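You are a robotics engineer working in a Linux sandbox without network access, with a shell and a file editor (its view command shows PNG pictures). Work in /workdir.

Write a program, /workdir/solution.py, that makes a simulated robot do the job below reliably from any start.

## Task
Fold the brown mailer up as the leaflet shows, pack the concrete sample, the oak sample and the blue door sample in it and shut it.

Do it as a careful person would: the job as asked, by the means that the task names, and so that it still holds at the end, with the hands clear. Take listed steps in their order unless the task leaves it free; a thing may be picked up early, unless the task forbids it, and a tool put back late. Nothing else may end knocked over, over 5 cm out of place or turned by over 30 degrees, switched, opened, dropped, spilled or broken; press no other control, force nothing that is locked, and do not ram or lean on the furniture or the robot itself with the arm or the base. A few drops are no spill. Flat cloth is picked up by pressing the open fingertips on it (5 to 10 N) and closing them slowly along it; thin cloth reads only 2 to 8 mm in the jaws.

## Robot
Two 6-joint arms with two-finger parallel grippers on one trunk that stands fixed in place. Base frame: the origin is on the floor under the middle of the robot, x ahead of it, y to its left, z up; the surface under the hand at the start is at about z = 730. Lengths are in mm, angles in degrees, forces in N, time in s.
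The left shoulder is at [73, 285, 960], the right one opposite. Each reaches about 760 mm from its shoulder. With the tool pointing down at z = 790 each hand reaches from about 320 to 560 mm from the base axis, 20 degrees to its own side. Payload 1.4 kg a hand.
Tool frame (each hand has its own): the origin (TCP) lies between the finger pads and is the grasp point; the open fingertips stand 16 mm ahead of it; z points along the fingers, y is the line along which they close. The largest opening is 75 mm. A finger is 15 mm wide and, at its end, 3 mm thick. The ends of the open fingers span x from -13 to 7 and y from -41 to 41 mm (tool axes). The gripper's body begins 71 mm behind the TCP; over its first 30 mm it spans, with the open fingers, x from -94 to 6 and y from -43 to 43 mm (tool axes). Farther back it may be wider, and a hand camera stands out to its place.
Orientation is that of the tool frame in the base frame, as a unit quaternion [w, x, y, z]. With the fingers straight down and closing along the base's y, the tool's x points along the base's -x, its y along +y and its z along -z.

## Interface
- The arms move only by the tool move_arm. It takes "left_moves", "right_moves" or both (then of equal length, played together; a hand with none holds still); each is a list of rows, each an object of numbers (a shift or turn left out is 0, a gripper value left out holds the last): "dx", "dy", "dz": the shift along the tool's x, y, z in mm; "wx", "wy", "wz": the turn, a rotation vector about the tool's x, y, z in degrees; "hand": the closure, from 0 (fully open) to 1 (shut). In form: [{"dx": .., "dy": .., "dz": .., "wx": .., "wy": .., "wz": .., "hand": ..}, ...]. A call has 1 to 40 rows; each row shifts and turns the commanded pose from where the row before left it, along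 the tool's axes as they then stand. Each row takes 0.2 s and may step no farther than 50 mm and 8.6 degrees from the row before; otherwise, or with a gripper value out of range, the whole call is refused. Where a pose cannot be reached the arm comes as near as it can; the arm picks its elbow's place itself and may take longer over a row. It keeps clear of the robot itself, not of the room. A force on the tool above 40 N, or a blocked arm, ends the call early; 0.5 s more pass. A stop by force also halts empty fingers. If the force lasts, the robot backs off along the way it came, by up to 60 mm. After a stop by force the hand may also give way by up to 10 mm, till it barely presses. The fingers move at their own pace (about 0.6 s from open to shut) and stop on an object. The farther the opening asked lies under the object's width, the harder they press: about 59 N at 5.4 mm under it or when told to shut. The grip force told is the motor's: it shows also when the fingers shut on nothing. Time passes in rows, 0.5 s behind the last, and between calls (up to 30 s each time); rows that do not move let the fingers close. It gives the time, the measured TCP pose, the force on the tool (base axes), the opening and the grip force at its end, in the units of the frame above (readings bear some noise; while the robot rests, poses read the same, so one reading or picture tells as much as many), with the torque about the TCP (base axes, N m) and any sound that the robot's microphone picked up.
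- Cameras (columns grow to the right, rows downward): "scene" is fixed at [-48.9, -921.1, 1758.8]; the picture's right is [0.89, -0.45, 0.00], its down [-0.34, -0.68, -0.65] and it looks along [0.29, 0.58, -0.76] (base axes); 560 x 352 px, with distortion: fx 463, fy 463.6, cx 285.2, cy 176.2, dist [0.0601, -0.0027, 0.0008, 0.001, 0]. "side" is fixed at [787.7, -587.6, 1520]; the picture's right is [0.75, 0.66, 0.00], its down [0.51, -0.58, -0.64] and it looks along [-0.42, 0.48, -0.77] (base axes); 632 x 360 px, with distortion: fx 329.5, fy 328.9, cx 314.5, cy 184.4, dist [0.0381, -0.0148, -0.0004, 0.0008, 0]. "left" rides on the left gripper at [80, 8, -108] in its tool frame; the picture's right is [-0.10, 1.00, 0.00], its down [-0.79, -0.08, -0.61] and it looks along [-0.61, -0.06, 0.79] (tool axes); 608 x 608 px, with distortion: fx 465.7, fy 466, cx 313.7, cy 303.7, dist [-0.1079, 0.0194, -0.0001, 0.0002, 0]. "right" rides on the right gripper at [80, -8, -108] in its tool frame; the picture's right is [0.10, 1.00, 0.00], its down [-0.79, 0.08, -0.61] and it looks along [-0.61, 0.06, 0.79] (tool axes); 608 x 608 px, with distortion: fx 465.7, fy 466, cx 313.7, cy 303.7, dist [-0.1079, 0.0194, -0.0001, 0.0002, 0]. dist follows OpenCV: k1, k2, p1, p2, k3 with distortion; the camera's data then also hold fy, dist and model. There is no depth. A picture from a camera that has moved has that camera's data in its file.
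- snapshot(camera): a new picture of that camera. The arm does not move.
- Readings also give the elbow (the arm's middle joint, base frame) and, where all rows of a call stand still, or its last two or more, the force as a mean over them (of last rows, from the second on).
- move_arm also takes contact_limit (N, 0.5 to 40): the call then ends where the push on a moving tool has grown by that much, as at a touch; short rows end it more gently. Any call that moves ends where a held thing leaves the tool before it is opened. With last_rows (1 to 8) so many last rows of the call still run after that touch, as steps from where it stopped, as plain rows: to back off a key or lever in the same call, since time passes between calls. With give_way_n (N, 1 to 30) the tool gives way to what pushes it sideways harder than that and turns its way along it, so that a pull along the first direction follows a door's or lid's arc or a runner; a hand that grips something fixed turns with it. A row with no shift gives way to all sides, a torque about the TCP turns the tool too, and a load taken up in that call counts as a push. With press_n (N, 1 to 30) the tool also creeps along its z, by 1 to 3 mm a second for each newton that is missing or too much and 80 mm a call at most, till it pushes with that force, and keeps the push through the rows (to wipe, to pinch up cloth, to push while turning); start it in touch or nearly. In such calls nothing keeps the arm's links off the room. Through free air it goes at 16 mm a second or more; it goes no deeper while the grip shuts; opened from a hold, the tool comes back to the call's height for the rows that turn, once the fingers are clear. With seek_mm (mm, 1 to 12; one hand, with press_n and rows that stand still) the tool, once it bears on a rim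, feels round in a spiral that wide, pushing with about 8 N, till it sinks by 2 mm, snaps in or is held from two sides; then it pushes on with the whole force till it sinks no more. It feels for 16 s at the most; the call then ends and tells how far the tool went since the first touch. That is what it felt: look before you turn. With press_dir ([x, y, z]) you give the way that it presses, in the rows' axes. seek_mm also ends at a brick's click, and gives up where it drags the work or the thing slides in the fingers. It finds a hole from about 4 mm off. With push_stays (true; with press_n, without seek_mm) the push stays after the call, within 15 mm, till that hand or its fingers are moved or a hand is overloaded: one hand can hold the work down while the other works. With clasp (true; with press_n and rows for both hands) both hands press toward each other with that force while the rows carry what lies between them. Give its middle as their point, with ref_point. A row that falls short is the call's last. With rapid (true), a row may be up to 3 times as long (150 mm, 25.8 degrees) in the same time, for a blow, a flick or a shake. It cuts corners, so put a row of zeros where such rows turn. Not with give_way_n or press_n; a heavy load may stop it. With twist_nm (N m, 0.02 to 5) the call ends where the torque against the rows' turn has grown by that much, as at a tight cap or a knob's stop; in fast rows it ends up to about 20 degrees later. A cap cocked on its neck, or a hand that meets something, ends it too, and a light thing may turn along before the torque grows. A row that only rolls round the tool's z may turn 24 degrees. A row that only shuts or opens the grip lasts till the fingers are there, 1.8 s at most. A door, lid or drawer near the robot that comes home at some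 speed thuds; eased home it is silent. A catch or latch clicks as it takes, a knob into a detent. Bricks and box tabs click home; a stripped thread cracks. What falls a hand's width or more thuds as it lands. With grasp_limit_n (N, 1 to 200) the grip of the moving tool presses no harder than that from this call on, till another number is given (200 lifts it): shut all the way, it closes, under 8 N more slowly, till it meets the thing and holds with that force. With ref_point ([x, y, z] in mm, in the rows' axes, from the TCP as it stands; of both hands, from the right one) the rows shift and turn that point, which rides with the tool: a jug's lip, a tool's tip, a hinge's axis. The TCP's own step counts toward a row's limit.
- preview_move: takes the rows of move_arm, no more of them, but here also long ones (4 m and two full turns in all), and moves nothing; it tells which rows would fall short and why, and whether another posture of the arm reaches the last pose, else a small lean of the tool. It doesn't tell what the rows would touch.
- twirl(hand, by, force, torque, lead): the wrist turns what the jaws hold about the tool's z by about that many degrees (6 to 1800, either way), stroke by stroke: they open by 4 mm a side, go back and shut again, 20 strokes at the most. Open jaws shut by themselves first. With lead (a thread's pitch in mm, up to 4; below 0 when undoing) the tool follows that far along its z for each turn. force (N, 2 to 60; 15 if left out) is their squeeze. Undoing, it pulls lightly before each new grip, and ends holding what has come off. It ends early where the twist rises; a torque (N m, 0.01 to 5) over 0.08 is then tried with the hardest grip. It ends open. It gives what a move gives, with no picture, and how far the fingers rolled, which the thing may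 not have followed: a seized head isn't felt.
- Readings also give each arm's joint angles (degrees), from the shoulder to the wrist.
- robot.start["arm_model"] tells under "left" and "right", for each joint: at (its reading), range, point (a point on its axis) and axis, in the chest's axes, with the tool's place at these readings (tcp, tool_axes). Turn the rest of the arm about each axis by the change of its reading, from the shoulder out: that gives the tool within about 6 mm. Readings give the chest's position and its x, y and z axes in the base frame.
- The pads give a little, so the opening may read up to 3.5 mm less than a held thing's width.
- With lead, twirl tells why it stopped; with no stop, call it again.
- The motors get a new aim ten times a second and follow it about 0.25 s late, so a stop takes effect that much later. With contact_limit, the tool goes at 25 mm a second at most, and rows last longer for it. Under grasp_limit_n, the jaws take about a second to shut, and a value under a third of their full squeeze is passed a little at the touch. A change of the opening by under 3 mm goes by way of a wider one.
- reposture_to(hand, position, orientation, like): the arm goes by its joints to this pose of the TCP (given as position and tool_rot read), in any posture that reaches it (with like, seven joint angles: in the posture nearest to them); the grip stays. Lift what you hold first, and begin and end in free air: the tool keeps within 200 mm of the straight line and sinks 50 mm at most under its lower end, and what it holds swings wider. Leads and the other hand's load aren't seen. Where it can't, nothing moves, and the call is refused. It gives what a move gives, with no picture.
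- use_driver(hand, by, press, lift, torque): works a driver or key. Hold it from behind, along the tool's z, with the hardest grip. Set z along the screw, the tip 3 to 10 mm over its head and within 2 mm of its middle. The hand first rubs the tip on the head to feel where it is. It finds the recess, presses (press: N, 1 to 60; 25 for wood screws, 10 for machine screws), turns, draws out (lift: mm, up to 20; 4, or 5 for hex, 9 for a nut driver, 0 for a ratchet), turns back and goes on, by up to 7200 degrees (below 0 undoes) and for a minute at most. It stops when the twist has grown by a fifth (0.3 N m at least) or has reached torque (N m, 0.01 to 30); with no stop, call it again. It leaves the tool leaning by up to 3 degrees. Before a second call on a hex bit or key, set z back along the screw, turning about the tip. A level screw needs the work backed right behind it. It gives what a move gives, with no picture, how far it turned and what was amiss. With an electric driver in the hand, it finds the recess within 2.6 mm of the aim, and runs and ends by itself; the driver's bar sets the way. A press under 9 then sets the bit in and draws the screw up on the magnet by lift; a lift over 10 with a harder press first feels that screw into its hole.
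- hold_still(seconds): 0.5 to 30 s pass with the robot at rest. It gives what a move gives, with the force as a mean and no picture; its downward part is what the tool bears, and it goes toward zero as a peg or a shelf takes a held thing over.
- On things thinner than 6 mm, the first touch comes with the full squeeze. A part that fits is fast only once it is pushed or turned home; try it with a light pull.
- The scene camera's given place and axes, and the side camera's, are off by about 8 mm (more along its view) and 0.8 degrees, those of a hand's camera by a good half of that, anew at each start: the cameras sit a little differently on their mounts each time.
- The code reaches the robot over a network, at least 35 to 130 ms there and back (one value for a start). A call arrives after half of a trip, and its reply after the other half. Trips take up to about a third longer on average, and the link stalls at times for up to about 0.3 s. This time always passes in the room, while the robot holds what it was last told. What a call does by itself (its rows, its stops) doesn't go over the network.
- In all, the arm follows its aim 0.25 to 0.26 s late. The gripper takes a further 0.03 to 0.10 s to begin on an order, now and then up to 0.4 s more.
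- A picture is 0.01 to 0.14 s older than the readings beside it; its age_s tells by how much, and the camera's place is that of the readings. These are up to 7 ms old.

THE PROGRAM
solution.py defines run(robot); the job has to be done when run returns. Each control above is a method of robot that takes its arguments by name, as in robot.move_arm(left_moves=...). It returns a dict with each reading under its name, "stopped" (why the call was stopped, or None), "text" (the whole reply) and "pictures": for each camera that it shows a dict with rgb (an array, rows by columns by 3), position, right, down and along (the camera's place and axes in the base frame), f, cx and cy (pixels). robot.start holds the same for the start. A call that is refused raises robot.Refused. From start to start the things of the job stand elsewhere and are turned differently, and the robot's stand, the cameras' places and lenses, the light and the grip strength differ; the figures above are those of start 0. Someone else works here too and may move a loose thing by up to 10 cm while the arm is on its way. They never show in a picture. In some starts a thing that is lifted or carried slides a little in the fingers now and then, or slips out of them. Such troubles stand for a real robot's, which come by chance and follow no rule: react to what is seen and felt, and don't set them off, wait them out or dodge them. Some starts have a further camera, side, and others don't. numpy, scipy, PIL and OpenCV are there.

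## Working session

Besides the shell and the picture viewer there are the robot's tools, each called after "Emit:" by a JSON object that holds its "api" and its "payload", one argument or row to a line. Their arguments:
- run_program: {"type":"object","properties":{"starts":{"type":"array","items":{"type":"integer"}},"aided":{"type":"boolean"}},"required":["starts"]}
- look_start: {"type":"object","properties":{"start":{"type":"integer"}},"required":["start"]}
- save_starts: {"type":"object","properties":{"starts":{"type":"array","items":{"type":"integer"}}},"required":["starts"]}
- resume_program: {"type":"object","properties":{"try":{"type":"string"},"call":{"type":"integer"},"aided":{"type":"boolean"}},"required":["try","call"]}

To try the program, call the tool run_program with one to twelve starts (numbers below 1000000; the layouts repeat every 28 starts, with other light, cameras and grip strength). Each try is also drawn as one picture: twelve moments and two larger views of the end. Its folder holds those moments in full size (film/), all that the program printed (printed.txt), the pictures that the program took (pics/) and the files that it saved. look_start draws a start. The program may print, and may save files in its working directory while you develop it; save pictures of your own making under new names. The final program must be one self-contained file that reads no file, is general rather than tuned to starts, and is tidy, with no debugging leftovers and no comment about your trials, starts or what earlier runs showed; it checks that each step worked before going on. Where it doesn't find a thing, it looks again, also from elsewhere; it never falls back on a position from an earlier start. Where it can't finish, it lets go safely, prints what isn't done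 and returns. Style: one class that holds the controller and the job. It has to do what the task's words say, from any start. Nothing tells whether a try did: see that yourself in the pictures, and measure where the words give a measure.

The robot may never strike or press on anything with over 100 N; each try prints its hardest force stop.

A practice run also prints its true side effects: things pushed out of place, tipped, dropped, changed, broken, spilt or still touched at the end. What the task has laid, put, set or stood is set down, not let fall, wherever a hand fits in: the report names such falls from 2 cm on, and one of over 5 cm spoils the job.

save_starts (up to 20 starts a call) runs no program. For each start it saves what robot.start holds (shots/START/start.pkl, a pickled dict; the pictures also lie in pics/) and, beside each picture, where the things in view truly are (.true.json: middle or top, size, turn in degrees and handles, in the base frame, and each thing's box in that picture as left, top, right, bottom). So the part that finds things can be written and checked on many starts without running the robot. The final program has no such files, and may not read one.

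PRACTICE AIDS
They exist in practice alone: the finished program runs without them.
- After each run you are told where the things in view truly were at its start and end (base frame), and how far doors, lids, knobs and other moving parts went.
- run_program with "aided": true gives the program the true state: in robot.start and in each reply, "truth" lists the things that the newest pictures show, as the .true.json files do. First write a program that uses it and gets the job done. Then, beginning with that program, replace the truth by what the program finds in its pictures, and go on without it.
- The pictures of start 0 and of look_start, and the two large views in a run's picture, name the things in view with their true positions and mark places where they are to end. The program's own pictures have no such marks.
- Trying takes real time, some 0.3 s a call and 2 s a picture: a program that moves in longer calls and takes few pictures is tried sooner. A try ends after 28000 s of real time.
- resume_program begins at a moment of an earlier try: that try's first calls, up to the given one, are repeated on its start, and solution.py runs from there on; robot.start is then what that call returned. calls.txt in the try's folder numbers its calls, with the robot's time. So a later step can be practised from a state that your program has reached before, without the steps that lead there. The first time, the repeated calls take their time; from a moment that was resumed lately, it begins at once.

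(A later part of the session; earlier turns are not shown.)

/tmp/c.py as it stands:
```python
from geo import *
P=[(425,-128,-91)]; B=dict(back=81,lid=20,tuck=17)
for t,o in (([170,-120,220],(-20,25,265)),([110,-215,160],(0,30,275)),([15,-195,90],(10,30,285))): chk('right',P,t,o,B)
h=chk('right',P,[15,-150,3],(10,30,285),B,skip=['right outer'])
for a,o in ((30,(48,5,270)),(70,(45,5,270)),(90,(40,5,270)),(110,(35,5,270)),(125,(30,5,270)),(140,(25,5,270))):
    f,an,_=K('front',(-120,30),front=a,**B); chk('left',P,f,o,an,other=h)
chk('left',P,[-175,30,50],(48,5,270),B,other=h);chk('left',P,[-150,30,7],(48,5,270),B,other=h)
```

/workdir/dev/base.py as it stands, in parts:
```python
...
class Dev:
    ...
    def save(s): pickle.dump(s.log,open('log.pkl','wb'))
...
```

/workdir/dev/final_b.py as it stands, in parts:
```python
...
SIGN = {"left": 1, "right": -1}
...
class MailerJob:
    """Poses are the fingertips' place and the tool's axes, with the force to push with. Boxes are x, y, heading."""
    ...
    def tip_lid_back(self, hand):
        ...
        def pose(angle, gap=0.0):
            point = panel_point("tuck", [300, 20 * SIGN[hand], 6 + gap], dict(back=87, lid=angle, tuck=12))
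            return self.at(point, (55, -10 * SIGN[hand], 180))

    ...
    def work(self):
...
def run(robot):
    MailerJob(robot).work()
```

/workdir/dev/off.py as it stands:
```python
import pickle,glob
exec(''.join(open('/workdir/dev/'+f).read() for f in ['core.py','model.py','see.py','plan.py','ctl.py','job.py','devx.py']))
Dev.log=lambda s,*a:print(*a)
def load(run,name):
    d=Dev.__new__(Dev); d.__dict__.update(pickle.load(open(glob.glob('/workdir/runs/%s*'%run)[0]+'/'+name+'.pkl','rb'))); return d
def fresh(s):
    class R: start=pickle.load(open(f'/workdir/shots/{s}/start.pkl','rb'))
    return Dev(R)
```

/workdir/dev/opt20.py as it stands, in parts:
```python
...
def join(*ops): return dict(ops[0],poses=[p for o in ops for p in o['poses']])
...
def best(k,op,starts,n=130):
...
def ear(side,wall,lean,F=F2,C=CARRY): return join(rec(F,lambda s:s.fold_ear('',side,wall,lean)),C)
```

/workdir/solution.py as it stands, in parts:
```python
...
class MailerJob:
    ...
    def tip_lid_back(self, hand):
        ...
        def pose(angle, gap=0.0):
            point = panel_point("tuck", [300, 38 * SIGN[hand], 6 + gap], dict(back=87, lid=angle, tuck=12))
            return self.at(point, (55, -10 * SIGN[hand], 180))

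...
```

```bash
cd /workdir/dev && sed -n 400,803p job.py
```

```text
        self.lost_over_box &= set(self.packed)
        self.free = np.max([chart(cam, cam["mat"]) for cam in cams], 0) > 0.5
        for place in self.samples.values():
            self.free |= footprint(place, (12, 12))

    def survey(self):
        """Find the samples, and choose a site where only they and the blank lie."""
        for self.site, _ in product(SITES, range(3)):
            self.find_samples()
            outlines = np.split(cells(placed(OUTLINES, self.box, self.folds)), OUTLINE_ENDS)
            outlines += [cells(sample_corners(place)[:4]) for place in self.samples.values()]
            others = ~self.free & (grow(paint(MAP.shape[:2], outlines), 4) == 0)
            centre, radius = self.site["swept"][0]
            needed = (np.linalg.norm(MAP - centre, axis=2) < radius - 25) & (MAP - centre > (-110, -50)).all(2)
            self.log("survey", (needed & others).sum())  # dev
            if (needed & others).sum() < 30:
                return
            self.look()
        raise Setback("other things stand where both hands could fold the mailer")

    def clutter(self, name, place, grown):
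        """How many of the map's cells round a place for a sample are taken by other things."""
        taken = ~self.free & ~footprint(self.samples[name], (20, 20))
        for other in self.samples.keys() - {name}:
            taken |= footprint(self.samples[other], (0, 0))
        return int(taken[footprint(place, grown)].sum())

    def hard_to_grasp(self, name):
        return self.failed_grasps[name] > 1 or self.clutter(name, self.samples[name], (-20, 12)) > 2

    def grasp_ease(self, pose, packing=False):
        """The least ease on the way to a grasp.

        The hand must also stay clear of what stands beyond the samples and, for packing, of the open box."""
        way = pose, raised(pose, 50), backed(pose, 55), backed(pose, 90)
        swept = np.vstack([hand_balls(*knot[:2]) for knot in way])
        x, y, z, radius = swept.T
        room = (np.max([380 - x, max(pose[0][1] + 85, 280) - y, z - 955], 0) - radius).min()
        if packing or self.locked:
            room = min(room, gaps(swept, balls(placed(COVER, self.site["stations"]["packing"], OPEN_BOX), 0)).min())
        return min(room, *(self.ease(self.picker, knot) for knot in way))

    def best_style(self, place, tilts=(0, -9, 9)):
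        """The way to grasp a sample that leaves the arm the most ease, and that ease."""
        best = (-np.inf, None)
        for tilt, lean, end in product(tilts, (PACKING_LEAN, 14, 0, 42), (0, 180)):
            best = max(best, (self.grasp_ease(grasp_pose(place, (end, lean, tilt))), (end, lean, tilt)))
            if best[0] > 8:
                break
        return best

    def packing_style(self, place):
        styles = (0, PACKING_LEAN, 0), (180, PACKING_LEAN, 0)
        return max((self.grasp_ease(grasp_pose(place, style), packing=True), style) for style in styles)

    def free_spot(self, name, style):
        """A free place beside the work from which a sample can go into the box.

        For one that lies in the blank's way, a place to grasp it anew at will do, or any place beside the work."""
        def first_fit(spots, margins, style, packable=True):
            return next((spot for spot in spots if self.clutter(name, spot, margins) < 3
                         and self.grasp_ease(grasp_pose(spot, style)) > 3
                         and (not packable or self.packing_style(spot)[0] > 6)), None)

        site, base = self.site, self.arms[self.picker]["point"][0]
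        urgent = room_to_work(self.samples[name], site) < -6 and not self.locked
        xs, ys, roomy = site["parking"]
        spots = [np.array([x, y, np.degrees(np.arctan2(y - base[1], x - base[0])) - style[0]])
                 for x in xs for y in ys]
        beside = [spot for spot in spots if room_to_work(spot, site) > 4]
        beside.sort(key=lambda spot: room_to_work(spot, site) + 0.2 * spot[0] + 60 * (spot[0] not in roomy))
        spot = first_fit(beside, (12, 26), style)
        if spot is None and (urgent or self.locked):
            spot = first_fit(beside, (4, 18), style)
        if spot is None and urgent and first_fit(beside, (6, 20), (style[0], PACKING_LEAN, 0)) is not None:
            spots.sort(key=lambda spot: np.linalg.norm(spot[:2] - site["handy"]))
            spot = first_fit(spots, (12, 26), style)
        return first_fit(beside, (4, 18), style, False) if spot is None and urgent else spot

    def close_look(self, name, pose):
        """Measure a sample from just behind the pose that grasps it."""
        self.fly(self.picker, backed(pose, 90), 69.0)
        cam, before = self.view(self.picker), self.samples[name]
        self.samples[name], shows = fit_sample([cam], SAMPLE_COLOURS[name], (self.box, self.folds), before)
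        self.log_sample(name, shows, cam)  # dev
        if shows < 0.45 or np.linalg.norm((self.samples[name] - before)[:2]) > 25:
            raise Setback(f"the {name} sample is not where it was")

    def holds_sample(self):
        return self.opening[self.picker] == SHUT and 40 < self.now[self.picker + "_grip_width"] < 54

    def set_sample_down(self, pose):
        self.stroke(self.picker, [raised(pose, 12)], step=20, carrying=True)
        self.stroke(self.picker, [pose, (*pose[:2], -2 * EZ)], step=5, carrying=True)
        if not self.holds_sample():
            raise Setback("the sample slipped out")
        if self.height_over(self.picker, pose) > (25 if self.lost_over_box else 9):
            raise Setback("the sample rests on something")
        self.stroke(self.picker, [pose] * 2, 52.0)

    def empty_hand(self):
        """Lower a sample that is still held till it rests on something, and open the fingers round it."""
        if self.holds_sample():
            here = self.tip_pose(self.picker)
            with suppress(Setback):
                self.stroke(self.picker, [raised(here, TABLE + 5 - here[0][2])], step=6, carrying=True, contact_limit=20)
            with suppress(Setback):
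                self.stroke(self.picker, [self.tip_pose(self.picker)] * 2, 54.0)

    def grasp(self, name, style):
        self.failed_grasps[name] += 1
        self.close_look(name, grasp_pose(self.samples[name], style))
        pose = grasp_pose(self.samples[name], style)
        self.stroke(self.picker, [raised(pose, 24)], step=25)
        self.stroke(self.picker, [pose], step=8, grasp_limit_n=200)
        self.stroke(self.picker, [pose], SHUT)
        if not self.holds_sample():
            raise Setback(f"the fingers missed the {name} sample")
        self.failed_grasps[name] = 0
        return pose

    def round_base(self, start, end):
        """Poses that lead from one toward another: if the arm has far to turn, by an arc round its base."""
        first, last = (self.solve(self.picker, pose)[0] for pose in (start, end))
        count = 2 * int(abs(last[0] - first[0]) / 55)
        return [start, *(self.tip_at(self.picker, q) for q in np.linspace(first, last, count + 2)[1:-1])]

    def transfer(self, name, style, goal, above):
        """Pick a sample up and set it down at a pose, by way of poses above. If that fails, put it back."""
        pose = self.grasp(name, style)
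        way = [*self.round_base(raised(pose, 40), above[0]), *above]
        try:
            self.stroke(self.picker, way, step=25, carrying=True)
            self.set_sample_down(goal)
        except Setback:
            here = self.tip_pose(self.picker)
            if self.holds_sample():
                nearest = np.argmin([np.linalg.norm((knot[0] - here[0])[:2]) for knot in way])
                self.stroke(self.picker, [raised(here, max(way[nearest][0][2] - here[0][2], 0)), *way[nearest::-1]], step=25)
                self.set_sample_down(pose)
            elif self.locked and self.over_floor(here[0]):
                self.lost_over_box.add(name)
            raise

    def nudge(self, name):
        """Slide a sample with the fingertips to where the hand can grasp it.

        They press on its top. Far away they lean too much to hold there, so they draw it by a side."""
        place = self.samples[name]
        middle = np.array([*place[:2], TABLE])
        out = middle - self.arms[self.picker]["point"][0]
        far = np.linalg.norm(out[:2]) > 605

        def promise(shift):
            clutter = self.clutter(name, place + shift / 2, (2, 2)) + self.clutter(name, place + shift, (6, 20))
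            clutter += far * self.clutter(name, place - 45 * unit(shift), (-12, -12))
            away = np.linalg.norm((place + shift)[:2] - self.site["handy"])
            return min(self.best_style(place + shift, tilts=(0,))[0], 8) - clutter / 2 - away / 15

        bearings = place[2] + np.arange(0, 360, 90 if far else 30)
        shift = max((rot(EZ, bearing) @ [length, 0, 0] for length in (55, 110) for bearing in bearings), key=promise)
        if far:
            side = ((sample_corners(place) - middle) @ unit(shift)).max()
            points = middle + 4 * EZ + np.linspace(-22 * unit(shift), shift - 10 * unit(shift), 8) - side * unit(shift)
            tools = [rot(EZ, np.degrees(np.arctan2(out[1], out[0]))) @ leaning(x, 0, 270) for x in (25, 35, 45, 55)]
        else:
            points = middle + 18 * EZ + np.linspace(NO_PUSH, shift, 8) + 8 * unit(shift)
            tools = [self.upright(self.picker, middle),
                     *(leaning(-22, y * SIGN[self.picker], side) for y in (-20, 0) for side in (90, 270))]
        tool = max(tools, key=lambda tool: min(6, *(self.ease(self.picker, (points[i], tool)) for i in (0, -1))))
        self.log("nudge", name, place, shift, [self.ease(self.picker, (points[i], tool)) for i in (0, -1)])  # dev
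        self.drag({self.picker: [(point, tool) for point in points]}, 2.0 if far else 9.0)
        self.failed_grasps[name] = 0
        self.samples[name] = place + shift

    def set_aside(self, name):
        """Move a sample to a free spot, or else nearer to the hand. Tells whether it was moved."""
        ease, style = self.best_style(self.samples[name])
        if ease < 2 or self.hard_to_grasp(name):
            self.nudge(name)
            self.find_samples()
            return True
        spot = self.free_spot(name, style)
        self.log("aside", name, self.samples[name], round(ease), style, spot)  # dev
        if spot is None:
            return False
        goal = grasp_pose(spot, style)
        self.transfer(name, style, goal, [raised(goal, 40)])
        self.samples[name] = spot
        self.stroke(self.picker, [raised(goal, 30)], step=15)
        self.close_look(name, goal)
        return True

    def despite_trouble(self, what, step, tries):
        """Repeat a step with the samples till it tells that it is done. After a setback, find them again."""
        for _ in range(tries):
            try:
                if step():
                    return
            except Setback as trouble:
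                print(f"While I tried to {what}: {trouble}")
                self.empty_hand()
                if self.tip_pose(self.picker)[0][2] < TABLE + 90:
                    with suppress(Setback):
                        self.stroke(self.picker, [self.tip_pose(self.picker)], max(self.opening[self.picker], 52.0))
                        self.stroke(self.picker, [raised(self.tip_pose(self.picker), 100)], step=20)
                self.look()
                self.find_samples()
        raise Setback(f"I could not {what}")

    def clear_one(self):
        """Set aside one sample that lies in the blank's way or cannot be grasped for packing. Tells if none is left."""
        awkward = [name for name, place in self.samples.items()
                   if room_to_work(place, self.site) < -6 or self.packing_style(place)[0] < 3]
        return not any(map(self.set_aside, sorted(awkward, key=lambda name: -self.best_style(self.samples[name])[0])))

    def pack_one(self):
        """Bring the first sample that can be moved into the box, or nearer to it. Tells if none is left."""
        self.bring_to("packing")
        for name, place in self.samples.items():
            ease, style = self.packing_style(place)
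            if ease >= 1 and not self.hard_to_grasp(name):
                self.put_in(name, style)
                break
            if self.set_aside(name):
                break
        return not self.samples

    def put_in(self, name, style):
        if len(self.packed) == 2 and not self.lost_over_box:
            self.spread()
        (turn, shift), y = box_frame(self.box), SIGN[self.picker]
        beside, goal = (grasp_pose([*(turn @ point + shift)[:2], self.box[2]], (0, PACKING_LEAN, 0), TABLE + CARD)
                        for point in ([-25, 225 * y, 0], [0, SLOTS[len(self.packed)] * y, 0]))
        self.transfer(name, style, goal, [raised(beside, 45), raised(beside, 112), raised(goal, 112)])
        self.packed.append(name)
        del self.samples[name]
        self.stroke(self.picker, [raised(goal, 30), raised(goal, 110)], step=20)
        self.keep_inside()  # dev
        self.look()

    def spread(self):
        """Part the two samples in the box with the backs of the fingers."""
        pose = self.at([1, SLOTS[2] * SIGN[self.picker], 11], (PACKING_LEAN, 0, 180))
        self.fly(self.picker, raised(pose, 100), 7.5)
        self.stroke(self.picker, [raised(pose, 20), pose], step=15)
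        self.glide(self.picker, [(pose, width) for width in (25, 35, 42, 47, 51)])
        self.stroke(self.picker, [pose], 37.0)
        self.stroke(self.picker, [raised(pose, 110)], step=25)
        self.look()

    def pack(self):
        self.bring_to("packing")
        self.find_samples()
        self.despite_trouble("pack the samples", self.pack_one, 16)
        self.keep_inside()  # dev
        self.mark("packed")  # dev

    # ---- shutting
    def tuck_grip(self, hand, lid, lean, back=0.0, behind=0.0, force=0.0):
        """The pose in which the jaws hold the tuck flap, with the lid and the flap at these angles from upright."""
        folds = dict(back=88, lid=lid + 2, tuck=lean - lid)
        point = panel_point("tuck", [290 + back, 64 * SIGN[hand], HINGE_Z - behind], folds)
        return self.at(point, (lean, 0, 180 - 90 * SIGN[hand]), -force * EZ)

    def grip_tuck(self, hand):
        """Pinch the tuck flap, which holds the lid and presses the box down."""
        self.bring_to("packing")
        lid = self.lid_angle() - 90
        behind = 33 * np.sin(np.radians(26 - lid - self.folds["tuck"]))
        self.fly(hand, self.tuck_grip(hand, lid, 26, 55, behind), OPEN)
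        self.stroke(hand, [self.tuck_grip(hand, lid, 26, 0, behind)], step=15)
        self.glide(hand, [(self.tuck_grip(hand, lid, 26), 14)], 4)
        self.stroke(hand, [self.tuck_grip(hand, lid, 26)], SHUT)
        self.stroke(hand, [self.tuck_grip(hand, lid, 26, force=6), self.tuck_grip(hand, -14, 26, force=8)])

    def fold_wing(self, side):
        self.grip_tuck(OTHER[side])
        y, wing = SIGN[side], side + " wing"
        knots = [(wing, (202, (92.5 + reach) * y), {"back": 88, "lid": -12, wing: angle}, (x, across * y, 180 + 60 * y))
                 for angle, reach, x, across in WING_SWEEP]
        ready = face_point(*knots[0], gap=18)
        self.fly(side, self.at(ready + [0, 40 * y, 20], knots[0][3]), SHUT)
        self.stroke(side, [self.at(ready, knots[0][3])])
        self.follow(side, knots)
        self.stroke(side, [self.at(face_point(*knots[-1]), knots[-1][3], 3 * EX)])
        self.follow(side, knots[-2:2:-1])
        self.lift_off([side])
        self.let_go(OTHER[side])

    def bend_tuck(self):
        """Crease the tuck flap forward, and leave the lid leaning forward."""
        self.grip_tuck("left")
        self.stroke("left", [self.tuck_grip("left", -18, 50, force=3), self.tuck_grip("left", -26, 76)])
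        self.wait(3)
        self.stroke("left", [self.tuck_grip("left", -12, 56, force=3), self.tuck_grip("left", 24, 78, force=5)])
        self.wait(2)
        self.stroke("left", [self.tuck_grip("left", 8, 62, force=2)])
        self.let_go("left")

    def lid_angle(self):
        return self.folds["back"] + self.folds["lid"]

    def ready_lid(self):
        for side in HANDS:
            wing = side + " wing"
            self.achieve(f"fold the {wing} in", lambda: self.folds[wing] > 70, lambda: self.fold_wing(side),
                         {wing: 88, "back": 88, "lid": -6, "tuck": 25})
        self.achieve("bend the tuck flap", lambda: self.folds["tuck"] > 38 and self.lid_angle() > 90, self.bend_tuck,
                     {"back": 90, "lid": 8, "tuck": 49})

    def lid_lean(self, lean=0.0):
        return lean, 0, 180 + 90 * SIGN[self.picker]

    def clasp_lid(self, lid, tuck, reach, lean, slack, along=0.0, down=0.0):
        """The pose in which one fingertip lies on the tuck flap while the other trails over the lid."""
        folds = dict(back=89, lid=lid, tuck=tuck)
        across, normal = rot(EY, -lean) @ EX, panel_frames(folds)["lid"][0][:, 2]
        touch, crease = panel_point("tuck", [254 + reach, 0, 0], folds), panel_point("lid", [254, 0, 0], folds)
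        span = crease - touch
        opening = min(max((span @ normal + slack) / (across @ normal), span @ across + slack), OPEN)
        return self.at(touch + across * opening / 2 + 3 * EX, self.lid_lean(lean), [along, 0, -down]), opening

    def shut_lid(self):
        """Steer the tuck flap inside the front wall and press the lid down, while the picker backs the box up."""
        def behind(gap):
            lean = (-10, 62 * SIGN[hand], 180)
            return self.at(face_point("back", (82, -28 * SIGN[hand]), dict(back=90), lean, gap), lean)

        def on_lid(lid, push=NO_PUSH):
            return self.at(panel_point("lid", [192, 0, 0], dict(back=89, lid=lid)) - 39 * EX, self.lid_lean(), push)

        if self.lid_angle() < 115:
            self.ready_lid()
        self.bring_to("packing")
        hand, lid, tuck = OTHER[self.picker], self.lid_angle() - 89, self.folds["tuck"]
        self.fly(self.picker, raised(behind(25), 40), SHUT)
        self.stroke(self.picker, [behind(12), behind(-2)], step=6)
        start, opening = self.clasp_lid(lid, tuck, 44, 26, 25)
        self.fly(hand, raised(start, 35), opening)
        self.stroke(hand, [raised(start, 8), start])
        self.steer(hand, [*(self.clasp_lid(*row) for row in LID_SWEEP if row[0] > min(lid, 50)),
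                             (on_lid(83, [-4, 0, -6]), OPEN), (on_lid(91, [-6, 0, -12]), OPEN)])
        self.stroke(hand, [on_lid(91, -12 * EZ)], step=6)
        self.wait(DWELL)
        self.stroke(hand, [on_lid(88), raised(on_lid(90), 60)])
        self.lift_off([self.picker])

    def press_lid(self):
        """Press the lid home near its front edge, and feel how far above its seat it stays."""
        hand = OTHER[self.picker]
        *arc, pose = (self.at(panel_point("lid", [235, 0, 0], dict(back=90, lid=lid)), self.lid_lean())
                      for lid in np.linspace(self.lid_angle() - 97, 90, 4))
        self.fly(hand, raised(arc[0], 40), SHUT)
        self.stroke(hand, [*arc, pose, (*pose[:2], -(12 if np.isinf(self.lid_gap) else 22) * EZ)], step=6)
        self.wait(DWELL)
        self.stroke(hand, [(*pose[:2], -3 * EZ)])
        self.lid_gap = self.height_over(hand, pose)
        self.log("gap", self.lid_gap)  # dev
        self.lift_off([hand])

    def lid_down(self):
        return self.lid_angle() > 166

    def tucked(self):
        """Whether the lid is so low, and its flap bent so far, that the flap must stand inside the front wall."""
        return self.lid_down() or (self.lid_angle() > 150 and self.folds["tuck"] > 94)

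    def close_lid(self):
        self.achieve("bring the lid down", self.tucked, self.shut_lid, {"back": 89, "lid": 90, "tuck": 88})
        self.press_lid()

    def shut(self):
        self.ready_lid()
        self.mark("bent")  # dev
        self.achieve("shut the lid", lambda: self.lid_down() and self.lid_gap < 5, self.close_lid,
                     {"lid": 90, "tuck": 88})

    # ---- the job
    def prepare(self):
        for hand in HANDS:
            self.synchronise(hand, self.joints(hand))
        self.park()
        self.find_blank()
        self.take_sights((-85, -45, 0, 45, 85))
        self.mark("sighted")  # dev
        self.survey()
        self.despite_trouble("move the samples out of the blank's way", self.clear_one, 12)
        self.look()
        self.mark("cleared")  # dev

    def work(self):
        stages = [(self.prepare, None), (self.fold_tray, "folding the mailer"), (self.pack, "packing the samples"),
                  (self.shut, "shutting the mailer")]
        for index, (stage, _) in enumerate(stages):
            try:
                stage()
            except Setback as reason:
                print(f"Stopped: {reason}. Not done: {', '.join(name for _, name in stages[index:] if name)}.")
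                self.withdraw()
                with suppress(Setback):
                    self.park()
                return
        print("The mailer is folded, packed and shut.")
```

```bash
cd /workdir/dev && cat dry.py dry20.py opt20.py; cat build.py
```

```text
exec(open('off.py').read())
import vis,sys
class Dry(Dev):
    def log(s,*a):
        if a[0] in ('MISS','MISS fly','CROWDED','nudge'): print('  ',s.step,*a)
        if a[0]=='STEP': s.step=a[1]
        if a[0]=='slide': print('s%d/%d%s'%(a[2],a[3],'' if len(a[4])==2 else '*'),end=' ')
        if a[0]=='aside': print('aside',a[1],np.round(a[2]),a[3],a[4],None if a[5] is None else np.round(a[5]),end=' ')
    step='';rows=0
    def play(s,paths,openings=None,carrying=False,**o):
        s.rows+=max(map(len,paths.values()))+2.5
        for h,p in paths.items():
            s.aim[h]=p[-1]; s.now[h+'_joint angles']=np.insert(p[-1]-s.strain[h],2,0)
            if openings is not None: s.opening[h]=float(np.atleast_1d(openings)[-1]); s.now[h+'_grip_width']=max(s.opening[h],47)
    def synchronise(s,h,q): pass
    def wait(s,t): s.rows+=5*t
    def lacking(s,h,a=0): s.clicks+=1; return NO_PUSH
    def look(s,hoped=None,hands=HANDS):
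        s.former,s.folds=s.folds,{**s.folds,**(hoped or {})}; s.park(hands); s.former=s.folds
    def find_blank(s): pass
    def take_sights(s,r): pass
    def note_backdrop(s): pass
    def keep_inside(s): pass
    def mark(s,n): pass
    def find_samples(s): s.watch_from("left",BENCH_VIEWS[3]); s.free=(MAP[...,1]<295)&(MAP[...,0]>200)&(paint(MAP.shape[:2],np.split(cells(placed(OUTLINES,s.box,s.folds)),OUTLINE_ENDS))==0)
    def survey(s): s.find_samples()
    def close_look(s,name,pose): s.fly(s.picker, backed(pose, 90), 69.0)
for k in map(int,sys.argv[1:]):
    class R: start=pickle.load(open(f'/workdir/shots/{k}/start.pkl','rb'))
    d=Dry(R); T=vis.truth(k); R_,t=vis.truepose(T); d.box=np.array([*t[:2],np.degrees(np.arctan2(R_[1,0],R_[0,0]))])
    d.samples={n:np.array([*t['centre'][:2],t['yaw']+90]) for n in SAMPLE_COLOURS for kk,t in T.items() if kk.startswith(n)}
    t0=time.time(); print('start',k); d.work(); print(round(d.rows/5),'s sim',round(time.time()-t0),'s cpu')
__name__='x'
exec(open('st20.py').read())
NAMES=['bush','ring','noz0','noz1','noz2','flangeB','pumpB','pump','spoutB']+['stem']*6+['arc']*6
W={}
def worst(key,what,v,info=''):
    if v<W.setdefault(key,{}).get(what,(999,))[0]: W[key][what]=(round(v),info)
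old=Dry.play
def play(s,paths,openings=None,carrying=False,**o):
    st='>'.join(x.name for x in traceback.extract_stack()[-4:-1] if x.name not in ('stroke','<lambda>','achieve'))
    key=(s.step[:26],st); n=max(map(len,paths.values()))
    for i in range(n):
        q={h:(paths[h][min(i,len(paths[h])-1)] if h in paths else s.aim[h]) for h in HANDS}
        op={h:(float(np.take(openings,i,mode='clip')) if h in paths and openings is not None else s.opening[h]) for h in HANDS}
        A={h:arm_balls(s.arms[h],q[h],op[h]) for h in HANDS}; B={h:np.vstack(A[h]) for h in HANDS}
        worst(key,'arms',gaps(B['left'],B['right']).min()-10)
        for h in paths:
            worst(key,'own',own_gaps(*A[h]).min()+5,h[0]); j=np.abs(s.arms[h]['range']-q[h][:,None]).min(1); worst(key,'joint',j.min()+12,h[0]+str(j.argmin()))
            if np.abs(s.strain[h]).max()>1: B[h]=np.vstack(arm_balls(s.arms[h],paths[h][-1]-s.strain[h],op[h]))
            g=gaps(OBS,B[h]); worst(key,'obs',g.min(),h[0]+NAMES[g.argmin()])
            uv=(B[h][:,:3]-O)@np.array([U,V]).T; worst(key,'board',(np.max([518-uv[:,0]+0.3*(B[h][:,2]-730),uv[:,1]+385],0)-B[h][:,3]).min())
    old(s,paths,openings,carrying,**o)
Dry.play=play
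def sweep(s,boxes):
    for b in boxes:
        c=placed(COVER,b,s.folds); g=gaps(OBS,balls(c,0)); uv=(c-O)@np.array([U,V]).T; key=('sweep to',str(np.round(boxes[-1])))
        worst(key,'obs',g.min(),NAMES[g.argmin()]); worst(key,'board',np.max([518-uv[:,0],uv[:,1]+385],0).min())
oc=Dry.carry
def carry(s,goal):
    k=[s.box,*(b for b in s.site['passes'] if s.box[2]<b[2]<goal[2]),goal]; sweep(s,[x for a,b in zip(k,k[1:]) for x in np.linspace(a,b,15)]); oc(s,goal)
Dry.carry=carry
def fs(s):
    for v in (*s.site['views'],LOOKOUTS['right']): s.watch_from('right',v)
    for v in BENCH_VIEWS[:4]: s.watch_from('left',v)
    uv=(MAP-O[:2])@np.array([U,V])[:,:2].T
    s.free=(uv[...,0]>-75)&(uv[...,0]<518)&(uv[...,1]<-25)&(paint(MAP.shape[:2],np.split(cells(placed(OUTLINES,s.box,s.folds)),OUTLINE_ENDS))==0)
Dry.find_samples=fs
def survey(s): s.site=SITES[1]; s.find_samples()
Dry.survey=survey
def ts(s,rolls):
    for seed in ([0] if len(rolls)>3 else range(10,15)):
        chance=np.random.default_rng(seed)
        for h in HANDS:
            for r in rolls: s.watch_from(h,s.sight_posture(h,r,chance))
            s.park([h])
Dry.take_sights=ts
sys.argv=['','20']; exec(src[src.index('for k in map'):])
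for k,v in W.items():
    v={a:b for a,b in v.items() if b[0]<20}
    if v: print(*k,' '.join('%s=%d%s'%(a,b[0]-{'arms':-10,'own':5,'joint':12}.get(a,0),b[1]) for a,b in v.items()))
import sys; ARGS=sys.argv[1:]
__name__='x'
exec(open('st20.py').read())
OBS=np.array([tb(0,0,15,21),tb(70,0,-12,26),tb(135,4,10,15),tb(160,-12,8,13),tb(185,-18,8,12),tb(20,100,15,40),tb(90,100,22,40),tb(90,100,72,16),tb(163,100,22,40),
   *[tb(165,98,z,13) for z in range(60,180,20)],*[tb(165+u,98-0.82*u,z,12) for u,z in((8,185),(25,203),(48,206),(70,195),(85,170),(86,145))]])
NAMES=['bush','ring','noz0','noz1','noz2','flangeB','pumpB','pump','spoutB']+['stem']*6+['arc']*6
d=fresh(20)
def rec(folds,f,locked=(),box=(430,-130,0)):
    class R: start=pickle.load(open('/workdir/shots/20/start.pkl','rb'))
    s=Dry(R); s.site=SITES[1]; s.box=np.array(box,float); s.folds=s.former={**s.folds,**folds}; s.locked=set(locked); s.bring_to=lambda *a:None; s.look=lambda *a:None; s.log=lambda *a:None
    op=dict(folds=dict(s.folds),poses=[]); R_,t=box_frame(s.box); cur={}
    def add(h,pose):
        cur[h]=pose; tip,tool=R_.T@(pose[0]-t),R_.T@pose[1]
        if all(hh!=h or np.linalg.norm(a-tip)+2.5*np.linalg.norm(to_rotvec(b.T@tool))>14 for hh,a,b in op['poses']): op['poses'].append((h,tip,tool))
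    s.fly=lambda h,p,o:add(h,p); s.tip_pose=lambda h:(*cur[h][:2],NO_PUSH); s.play=lambda *a,**k:None
    def tp(h,way,step=0):
        for p in way: add(h,p)
        return [np.zeros(6)]
    s.tip_path=tp; f(s); return op
def join(*ops): return dict(ops[0],poses=[p for o in ops for p in o['poses']])
def board(B): uv=(B[:,:3]-O)@np.array([U,V]).T; return (np.linalg.norm(np.maximum([518-uv[:,0]+0.3*(B[:,2]-730),uv[:,1]+385],0),axis=0)-B[:,3]).min()
def items(op,box):
    R,t=box_frame(box); card=balls(placed(COVER,box,op['folds']),0); g=gaps(OBS,card)
    yield g.min()/2,'card '+NAMES[g.argmin()],None
    yield board(card)/2,'card board',None
    for i,(h,a,b) in enumerate(op['poses']):
        q,miss=d.solve(h,(R@a+t,R@b)); arm=d.arms[h]; A=arm_balls(arm,q,30); B=np.vstack(A[:2]); g=gaps(OBS,B); j=np.abs(arm['range']-q[:,None]).min(1)
        n=h[0]+str(np.round(a).astype(int))
        c=[(j.min()-miss,n+'j%d'%j.argmin()),((q[2]-18)/1.5-miss,n+'stretch'),(own_gaps(*A).min()/2,n+'own'),(g.min()/(2 if g.argmin()>4 else 1.3),n+NAMES[g.argmin()]),(board(B)/2,n+'board')]
        if a[2]<12: c.append((((R@a+t-O)@U+75)/3,n+'edge'))
        yield (*min(c),i)
def score(op,box,floor=-99):
    m=99
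    for v,n,i in items(op,box):
        m=min(m,v)
        if m<floor:
            if i: op['poses'].insert(0,op['poses'].pop(i))
            break
    return m
def best(k,op,starts,n=130):
    rng=np.random.default_rng(0)
    for x in starts:
        x=np.array(x,float); v=score(op,x)
        for it in range(n):
            y=np.round(x+rng.normal(0,1,3)*[20,20,6]*rng.choice([.3,.7,1.5])); w=score(op,y,v)
            if w>v: x,v=y,w
            if v>20: break
        print(k,x,round(v),'|',*['%s=%.0f'%(b,a) for a,b,_ in sorted(items(op,x),key=lambda i:i[0])[:4]],flush=True)
F1=dict(front=85,tuck=15,**{'left front ear':-12,'right front ear':-12}); F2={**F1,'back':76,'lid':11}
F3={**F2,'back':70,'left inner':15,'right inner':15,**{f'{s} {w} ear':88 for s in HANDS for w in('front','back')}}
CARRY=rec(F1,lambda s:s.carry(s.box))
CARRY2=rec(F1,lambda s:s.carry(s.box),box=(430,-200,45))
def ear(side,wall,lean,F=F2,C=CARRY): return join(rec(F,lambda s:s.fold_ear('',side,wall,lean)),C)
import sys,base64,zlib,os,pickle,re,glob
os.chdir('/workdir/dev')
src=''.join(open(f).read() for f in ['core.py','model.py','see.py','plan.py','ctl.py','job.py'])
if sys.argv[1]=='final':
    src=''.join(l for l in src.splitlines(True) if not l.rstrip().endswith('# dev'))+'\n\ndef run(robot):\n    MailerJob(robot).work()\n'
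else: src+=open('devx.py').read()+open(sys.argv[1]).read()
if len(sys.argv)>2:
    run=glob.glob('/workdir/runs/%s*'%sys.argv[2])[0]; raw=open(run+'/'+sys.argv[3]+'.pkl','rb').read()
    src+='\nSTATE=%r\n'%base64.b64encode(zlib.compress(raw)).decode()
    t=pickle.loads(raw)['_t']; L=open(run+'/calls.txt').read().split('\n')
    print(run.split('/')[-1],t,[l[:60] for l in L if re.search(r'\b%s\b'%re.escape('%.1f'%t),l)])
compile(src,'s','exec'); open('/workdir/solution.py','w').write(src)
```

```bash
cd /workdir/dev && cat st20.py | head -30; cat c.py; cat s0.txt s1.txt; cat off.py; cat x.py; ls /workdir/shots/20/pics; diff job_v8.py job.py | head -20
```

```text
src=open('dry.py').read()
exec(src[:src.index('for k in map')])
import traceback
OPS={}
def record():
    oldp=Dry.play
    def play(s,paths,openings=None,carrying=False,**o):
        names=[x.name for x in traceback.extract_stack()]
        if not {'bring_to','look','prepare','find_samples','grasp','set_aside'}&set(names):
            step='put_in' if {'put_in','spread'}&set(names) else ('raise the front wall' if 'raise_front' in names and 'peel_front' not in names else s.step)
            for n,l in (('peel_tuck','tuck'),('peel_front','pfront'),('raise_back','back'),('bend_tuck','bend'),('shut_lid','shut'),('press_lid','shut')):
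                if n in names: step=l
            f=sys._getframe()
            while f:
                if f.f_code.co_name in('fold_ear','peel_side','roll_side','fold_wing'): step=f.f_code.co_name+' '+f.f_locals['side']+' '+(f.f_locals['wall'] if f.f_code.co_name=='fold_ear' else ''); break
                f=f.f_back
            op=OPS.setdefault(step,dict(box=s.box.copy(),folds=dict(s.folds),poses=[])); R,t=box_frame(s.box)
            for h,p in paths.items():
                for q in (p[-1:] if 'fly' in names else p):
                    tip,tool,_=s.tip_at(h,q); tip,tool=R.T@(tip-t),R.T@tool
                    if step=='put_in' and abs(tip[1])>60: continue
                    if all(hh!=h or np.linalg.norm(a-tip)+2.5*np.linalg.norm(to_rotvec(b.T@tool))>22 for hh,a,b in op['poses']): op['poses'].append((h,tip,tool))
        oldp(s,paths,openings,carrying,**o)
    Dry.play=play
    sys.argv=['','25']; exec(src[src.index('for k in map'):],globals()); Dry.play=oldp
    pickle.dump(OPS,open('ops.pkl','wb'))
U,V,O=unit([1,-1,0]),unit([1,1,0]),np.array([407,124,730.])
def tb(u,v,z,r): return [*(O+u*U+v*V+z*EZ),r]
OBS=np.array([tb(0,0,17,22),tb(70,0,0,23),tb(140,-5,8,17),tb(160,-12,8,15),tb(185,-18,8,14),tb(20,100,20,40),tb(90,100,25,40),tb(90,100,70,20),tb(160,100,25,40),
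   *[tb(160,100,z,15) for z in range(60,180,20)],*[tb(160+u,100-0.8*u,z,14) for u,z in((10,190),(30,208),(50,210),(75,195),(92,165),(95,140))]])
exec(open('opt20.py').read())
if ARGS==['0']:
    print(CARRY2['poses'][0][1], [round(min(d.ease(h,(box_frame(b)[0]@a+box_frame(b)[1],box_frame(b)[0]@t)) for h,a,t in CARRY['poses'])) for b in SITES[0]['stations'].values()])
    for b in [(350,-245,t) for t in(-72,-60,-50,-40,-30)]+[(365,-270,t) for t in(-60,-45,-30)]+[(445,-145,-99),(465,-150,-100)]: print(b,*['%s=%.0f'%(n,a) for a,n,_ in items(dict(CARRY,folds=F2),b)])
    st=pickle.load(open('/workdir/shots/20/start.pkl','rb'))
    from scipy.optimize import least_squares
    for px in(((132,77),(480,57)),((187,171),(412,152)),((264,107),(518,272))):
        r=least_squares(lambda p:np.concatenate([project(make_camera(st['pictures'][n]),p)-x for n,x in zip(('scene','side'),px)]),[500,-500,800]); print(r.x,(r.x-O)@U,(r.x-O)@V,r.fun)
    best('side1',join(rec(F3,lambda s:s.roll_side('left')),CARRY2),[(430,-170,20),(470,-170,35)])
else:
    for lean in((5,10,120),(15,-20,135),(5,-15,180)): best('lb',ear('left','back',lean,{**F2,'back':72},CARRY2),[(450,-210,40)])
    best('rf+lb',join(ear('right','front',(5,-10,210),F2,CARRY2),ear('left','back',(15,-20,135),{**F2,'back':72},CARRY2)),[(450,-200,40)])
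[-67.4  56.1 113.4] [44, 50, 54, 15, 46, 46, 50]
(350, -245, -72) card noz2=46 card board=121 r[-67 -56 113]own=15 r[-64 -28  44]own=-5
(350, -245, -60) card noz2=21 card board=124 r[-67 -56 113]own=7 r[-64 -28  44]own=-5
(350, -245, -50) card noz2=8 card board=121 r[-67 -56 113]own=10 r[-64 -28  44]own=-2
(350, -245, -40) card noz2=11 card board=110 r[-67 -56 113]own=20 r[-64 -28  44]own=4
(350, -245, -30) card noz2=9 card board=89 r[-67 -56 113]own=23 r[-64 -28  44]own=12
(365, -270, -60) card noz2=35 card board=109 r[-67 -56 113]own=13 r[-64 -28  44]own=3
(365, -270, -45) card noz2=13 card board=103 r[-67 -56 113]own=21 r[-64 -28  44]own=8
(365, -270, -30) card noz2=16 card board=75 r[-67 -56 113]own=27 r[-64 -28  44]own=19
(445, -145, -99) card noz2=31 card board=145 r[-67 -56 113]j3=47 r[-64 -28  44]stretch=53
(465, -150, -100) card noz2=32 card board=143 r[-67 -56 113]j3=45 r[-64 -28  44]arc=39
[ 595.9 -624.4  993.3] 662.7625144393676 -395.6424628487979 [-1.6 -2.2 -1.3  2. ]
[ 500.4 -524.8  726.4] 524.8695102913864 -392.7187027493101 [-1.8 -1.6 -1.5  1.7]
[ 203.4 -817.7  729.8] 521.9143900798261 -809.8050676585872 [-3.6 -3.1 -2.1  2.2]
side1 [ 421. -165.   17.] 5 | l[-51 100  93]own=5 card bush=6 l[132  38 224]stretch=7 r[-67  56 113]j5=7
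side1 [ 423. -165.   15.] 5 | r[-67  56 113]j5=5 l[  0 237   4]bush=6 card bush=6 l[-51 100  93]own=7
lb [ 439. -231.   23.] 5 | l[ 86 146  19]noz0=5 l[-26 148  73]own=6 l[ 86 191  49]pumpB=9 l[ 86 171  24]noz0=10
lb [ 493. -197.   45.] 12 | l[ 86 146  19]ring=12 l[ 86 171  24]ring=16 l[-26 148  73]own=17 l[48 59 31]stretch=19
lb [ 493. -197.   45.] 12 | l[ 86 146  19]ring=12 l[ 86 171  24]ring=16 l[-26 148  73]own=17 l[48 59 31]stretch=19
rf+lb [ 461. -177.   37.] 2 | l[ 86 146  19]pumpB=2 r[ -90 -182   53]board=2 l[ 86 171  24]flangeB=3 r[ -32 -135   99]j3=3
import pickle,glob
exec(''.join(open('/workdir/dev/'+f).read() for f in ['core.py','model.py','see.py','plan.py','ctl.py','job.py','devx.py']))
Dev.log=lambda s,*a:print(*a)
def load(run,name):
    d=Dev.__new__(Dev); d.__dict__.update(pickle.load(open(glob.glob('/workdir/runs/%s*'%run)[0]+'/'+name+'.pkl','rb'))); return d
def fresh(s):
    class R: start=pickle.load(open(f'/workdir/shots/{s}/start.pkl','rb'))
    return Dev(R)


def run(robot):
    d = Dev(robot); d.go(d.work)
000_left.json
000_left.png
000_left.true.json
000_right.json
000_right.png
000_right.true.json
000_scene.json
000_scene.png
000_scene.true.json
000_side.json
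000_side.png
000_side.true.json
26,27c26,27
<     def box_at(self, station):
<         off = self.box - STATIONS[station]
---
>     def box_at(self, pose):
>         off = self.box - pose
32,33c32,36
<         self.achieve("move the mailer", lambda: self.box_at(station), lambda: move(np.array(STATIONS[station], float)),
<                      hoped, tries)
---
>         goal = np.array(self.site["stations"][station], float)
>         self.achieve("move the mailer", lambda: self.box_at(goal), lambda: move(goal), hoped, tries)
> 
>     def bring_to_side(self, side):
>         self.bring_to("second side" if OTHER[side] in self.locked else "first side")
107,113c110,114
<         """Draw the box to a pose by its front wall."""
<         turn, shift = panel_frames(dict(front=87))["front"]
<         tip, tool = turn @ [-104, -28, HINGE_Z] + shift, tool_axes(turn @ rot(EZ, 22) @ EX, -EY)
< 
```

```bash
cd /workdir/dev && python -c "
from PIL import Image
import glob
fs=sorted(glob.glob('/workdir/shots/20/pics/*.png'))
ims=[Image.open(f).convert('RGB') for f in fs]
print(fs,[i.size for i in ims])
sc=[i for f,i in zip(fs,ims) if 'scene' in f][0]
sc.resize((1120,704),Image.LANCZOS).save('/tmp/a.png')
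"
```

```text
['/workdir/shots/20/pics/000_left.png', '/workdir/shots/20/pics/000_right.png', '/workdir/shots/20/pics/000_scene.png', '/workdir/shots/20/pics/000_side.png'] [(608, 608), (608, 608), (560, 352), (632, 360)]
```

View /tmp/a.png

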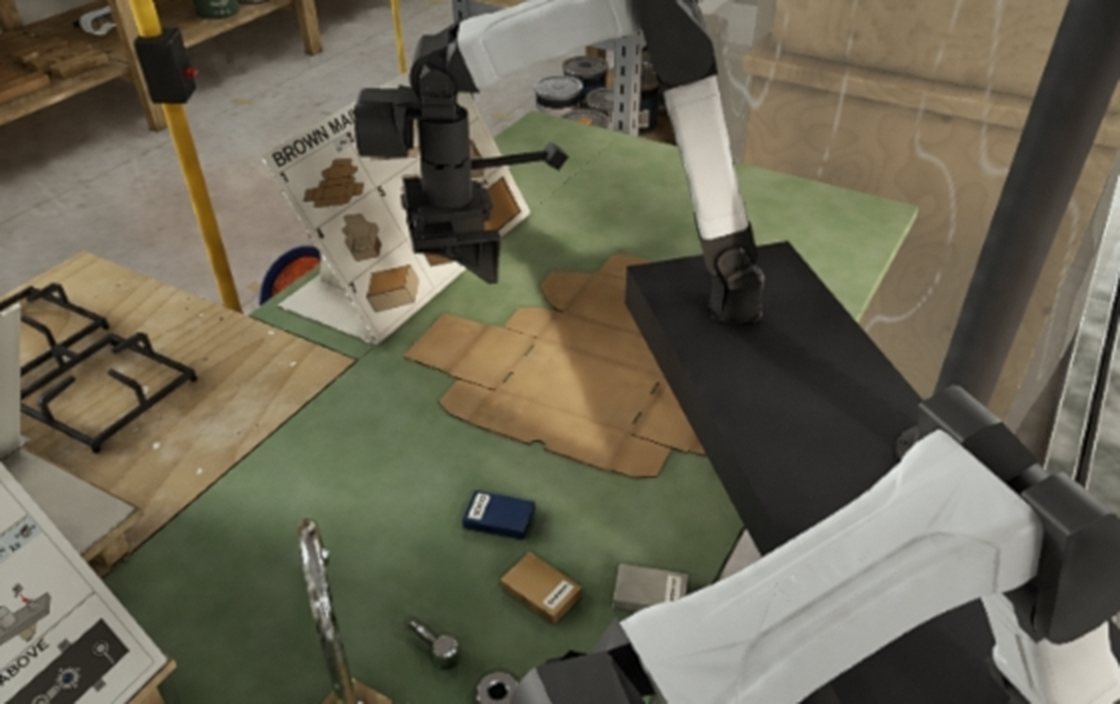

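```bash
cd /workdir/dev && python - <<'E'
src=''.join(open(f+'_v8.py').read() for f in ['core','model','see','plan','ctl','job'])
src=''.join(l for l in src.splitlines(True) if not l.rstrip().endswith('# dev'))+'\n\ndef run(robot):\n    MailerJob(robot).work()\n'
print(src==open('final_b.py').read(), src.count('20 * SIGN[hand]'), src.count('38 * SIGN[hand]'))
src=src.replace('[300, 20 * SIGN[hand]','[300, 38 * SIGN[hand]')
open('final_c.py','w').write(src)
E
diff final_b.py final_c.py; cp final_c.py ../solution.py; time python dry.py 0 9 25
```

```text
True 1 0
1364c1364
<             point = panel_point("tuck", [300, 20 * SIGN[hand], 6 + gap], dict(back=87, lid=angle, tuck=12))
---
>             point = panel_point("tuck", [300, 38 * SIGN[hand], 6 + gap], dict(back=87, lid=angle, tuck=12))
start 0
aside oak [533. 192. 209.] 21 (180, 28, 0) [ 360.  210. -197.] aside blue [241. -21.  25.] 9 (180, 28, 0) [ 456.  210. -193.] aside concrete [238.  81.  32.] 6 (180, 28, -9) [ 600.  170. -194.] s20/20 s28/47 s21/21 The mailer is folded, packed and shut.
806 s sim 10 s cpu
start 9
aside oak [325.  15.  74.] 49 (180, 28, 0) [ 552.  190. -193.] aside concrete [411. 184. -23.] 14 (0, 28, 0) [360. 210. -17.]     nudge blue [622.  63. -73.] [-105.2  -32.2    0. ] [np.float64(29.558554936355037), np.float64(27.473082616746265)]
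aside blue [517.  31. -73.] 43 (0, 28, 0) [456. 210. -13.] s26/26* s29/29 The mailer is folded, packed and shut.
786 s sim 11 s cpu
start 25
aside blue [454.  40.  11.] 56 (0, 28, 0) [456. 210. -13.] aside oak [318.  38. -32.] 30 (0, 14, 0) [552. 190. -13.] s3/21 s19/19 s17/17 The mailer is folded, packed and shut.
778 s sim 9 s cpu
real	0m29.970s
user	0m29.503s
sys	0m0.564s
```

```bash
cd /workdir/dev && sed -i 's/518-uv\[:,0\]+0.3\*(B\[:,2\]-730),uv\[:,1\]+385/520-uv[:,0]+0.5*(B[:,2]-730),uv[:,1]+390/' opt20.py && sed -i 's/518-uv\[:,0\]+0.3\*(B\[h\]\[:,2\]-730),uv\[:,1\]+385/520-uv[:,0]+0.5*(B[h][:,2]-730),uv[:,1]+390/' dry20.py && cat > c.py <<'E'
exec(open('opt20.py').read())
if ARGS==['0']:
    for lean in((18,-15,240),(25,-25,200)): best('rb',ear('right','back',lean),[(341,-188,-18),(345,-247,-25),(400,-200,0)])
    best('lf',ear('left','front',(5,10,120)),[(352,-264,-24),(400,-230,0),(400,-200,15)])
else:
    best('rf',ear('right','front',(5,-10,210)),[(371,-187,11),(350,-200,-10)])
    best('rb+rf',join(ear('right','front',(5,-10,210)),ear('right','back',(18,-15,240))),[(371,-187,11),(350,-200,-10)])
    best('rb+lf',join(ear('left','front',(5,10,120)),ear('right','back',(18,-15,240))),[(345,-247,-25)])
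E
(python c.py 0 > s0.txt 2>&1 &  python c.py 1 > s1.txt 2>&1; wait); cat s0.txt s1.txt
```

```text
rb [ 344. -193.  -17.] 6 | r[ 39 -65  33]j2=6 card ring=6 r[  84 -191   51]j3=7 r[ 49 -59  31]j2=7
rb [ 343. -195.  -17.] 6 | r[ 39 -65  33]j2=6 r[  84 -191   51]j3=6 r[ 49 -59  31]j2=7 card ring=7
rb [ 342. -202.  -18.] 6 | r[ 39 -65  33]j2=6 r[  84 -191   51]j3=6 r[ 49 -59  31]j2=6 r[ 28 -78  35]j2=8
rb [ 344. -193.  -17.] 6 | r[ 39 -65  33]j2=6 card ring=6 r[  84 -191   51]j3=7 r[ 49 -59  31]j2=7
rb [ 343. -195.  -17.] 6 | r[ 39 -65  33]j2=6 r[  84 -191   51]j3=6 r[ 49 -59  31]j2=7 card ring=7
rb [ 342. -202.  -18.] 6 | r[ 39 -65  33]j2=6 r[  84 -191   51]j3=6 r[ 49 -59  31]j2=6 r[ 28 -78  35]j2=8
lf [ 353. -266.  -25.] 16 | l[-46  64  31]j5=16 card noz2=16 l[-38  71  33]j5=16 l[-29  83  34]j5=17
lf [ 357. -268.  -25.] 16 | l[-46  64  31]j5=16 card noz2=16 l[-38  71  33]j5=16 l[-29  83  34]j5=18
lf [ 337. -206.  -19.] 11 | l[-46  64  31]j5=11 card noz0=12 l[-38  71  33]j5=12 l[-29  83  34]j5=13
rf [ 371. -187.   11.] 20 | r[-67 -56 113]j5=20 card bush=20 r[ -90 -137   23]own=21 r[ -90 -162   28]own=24
rf [ 366. -123.   19.] 21 | card bush=21 l[ -6 152  15]own=24 r[-67 -56 113]j5=24 l[-10 160  64]j5=28
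rb+rf [ 429. -170.  -23.] -4 | l[ -6 152  15]arc=-4 card ring=-3 l[-10 160  64]stretch=-2 r[ -90 -137   23]j2=2
rb+rf [334. -92.   2.] -2 | r[  84 -191   51]j3=-2 r[ -90 -137   23]own=-2 r[ -90 -162   28]own=0 card bush=3
rb+lf [ 350. -205.  -19.] 6 | r[  84 -191   51]j3=6 card noz0=6 r[ 39 -65  33]j2=7 r[ 49 -59  31]j2=8
```

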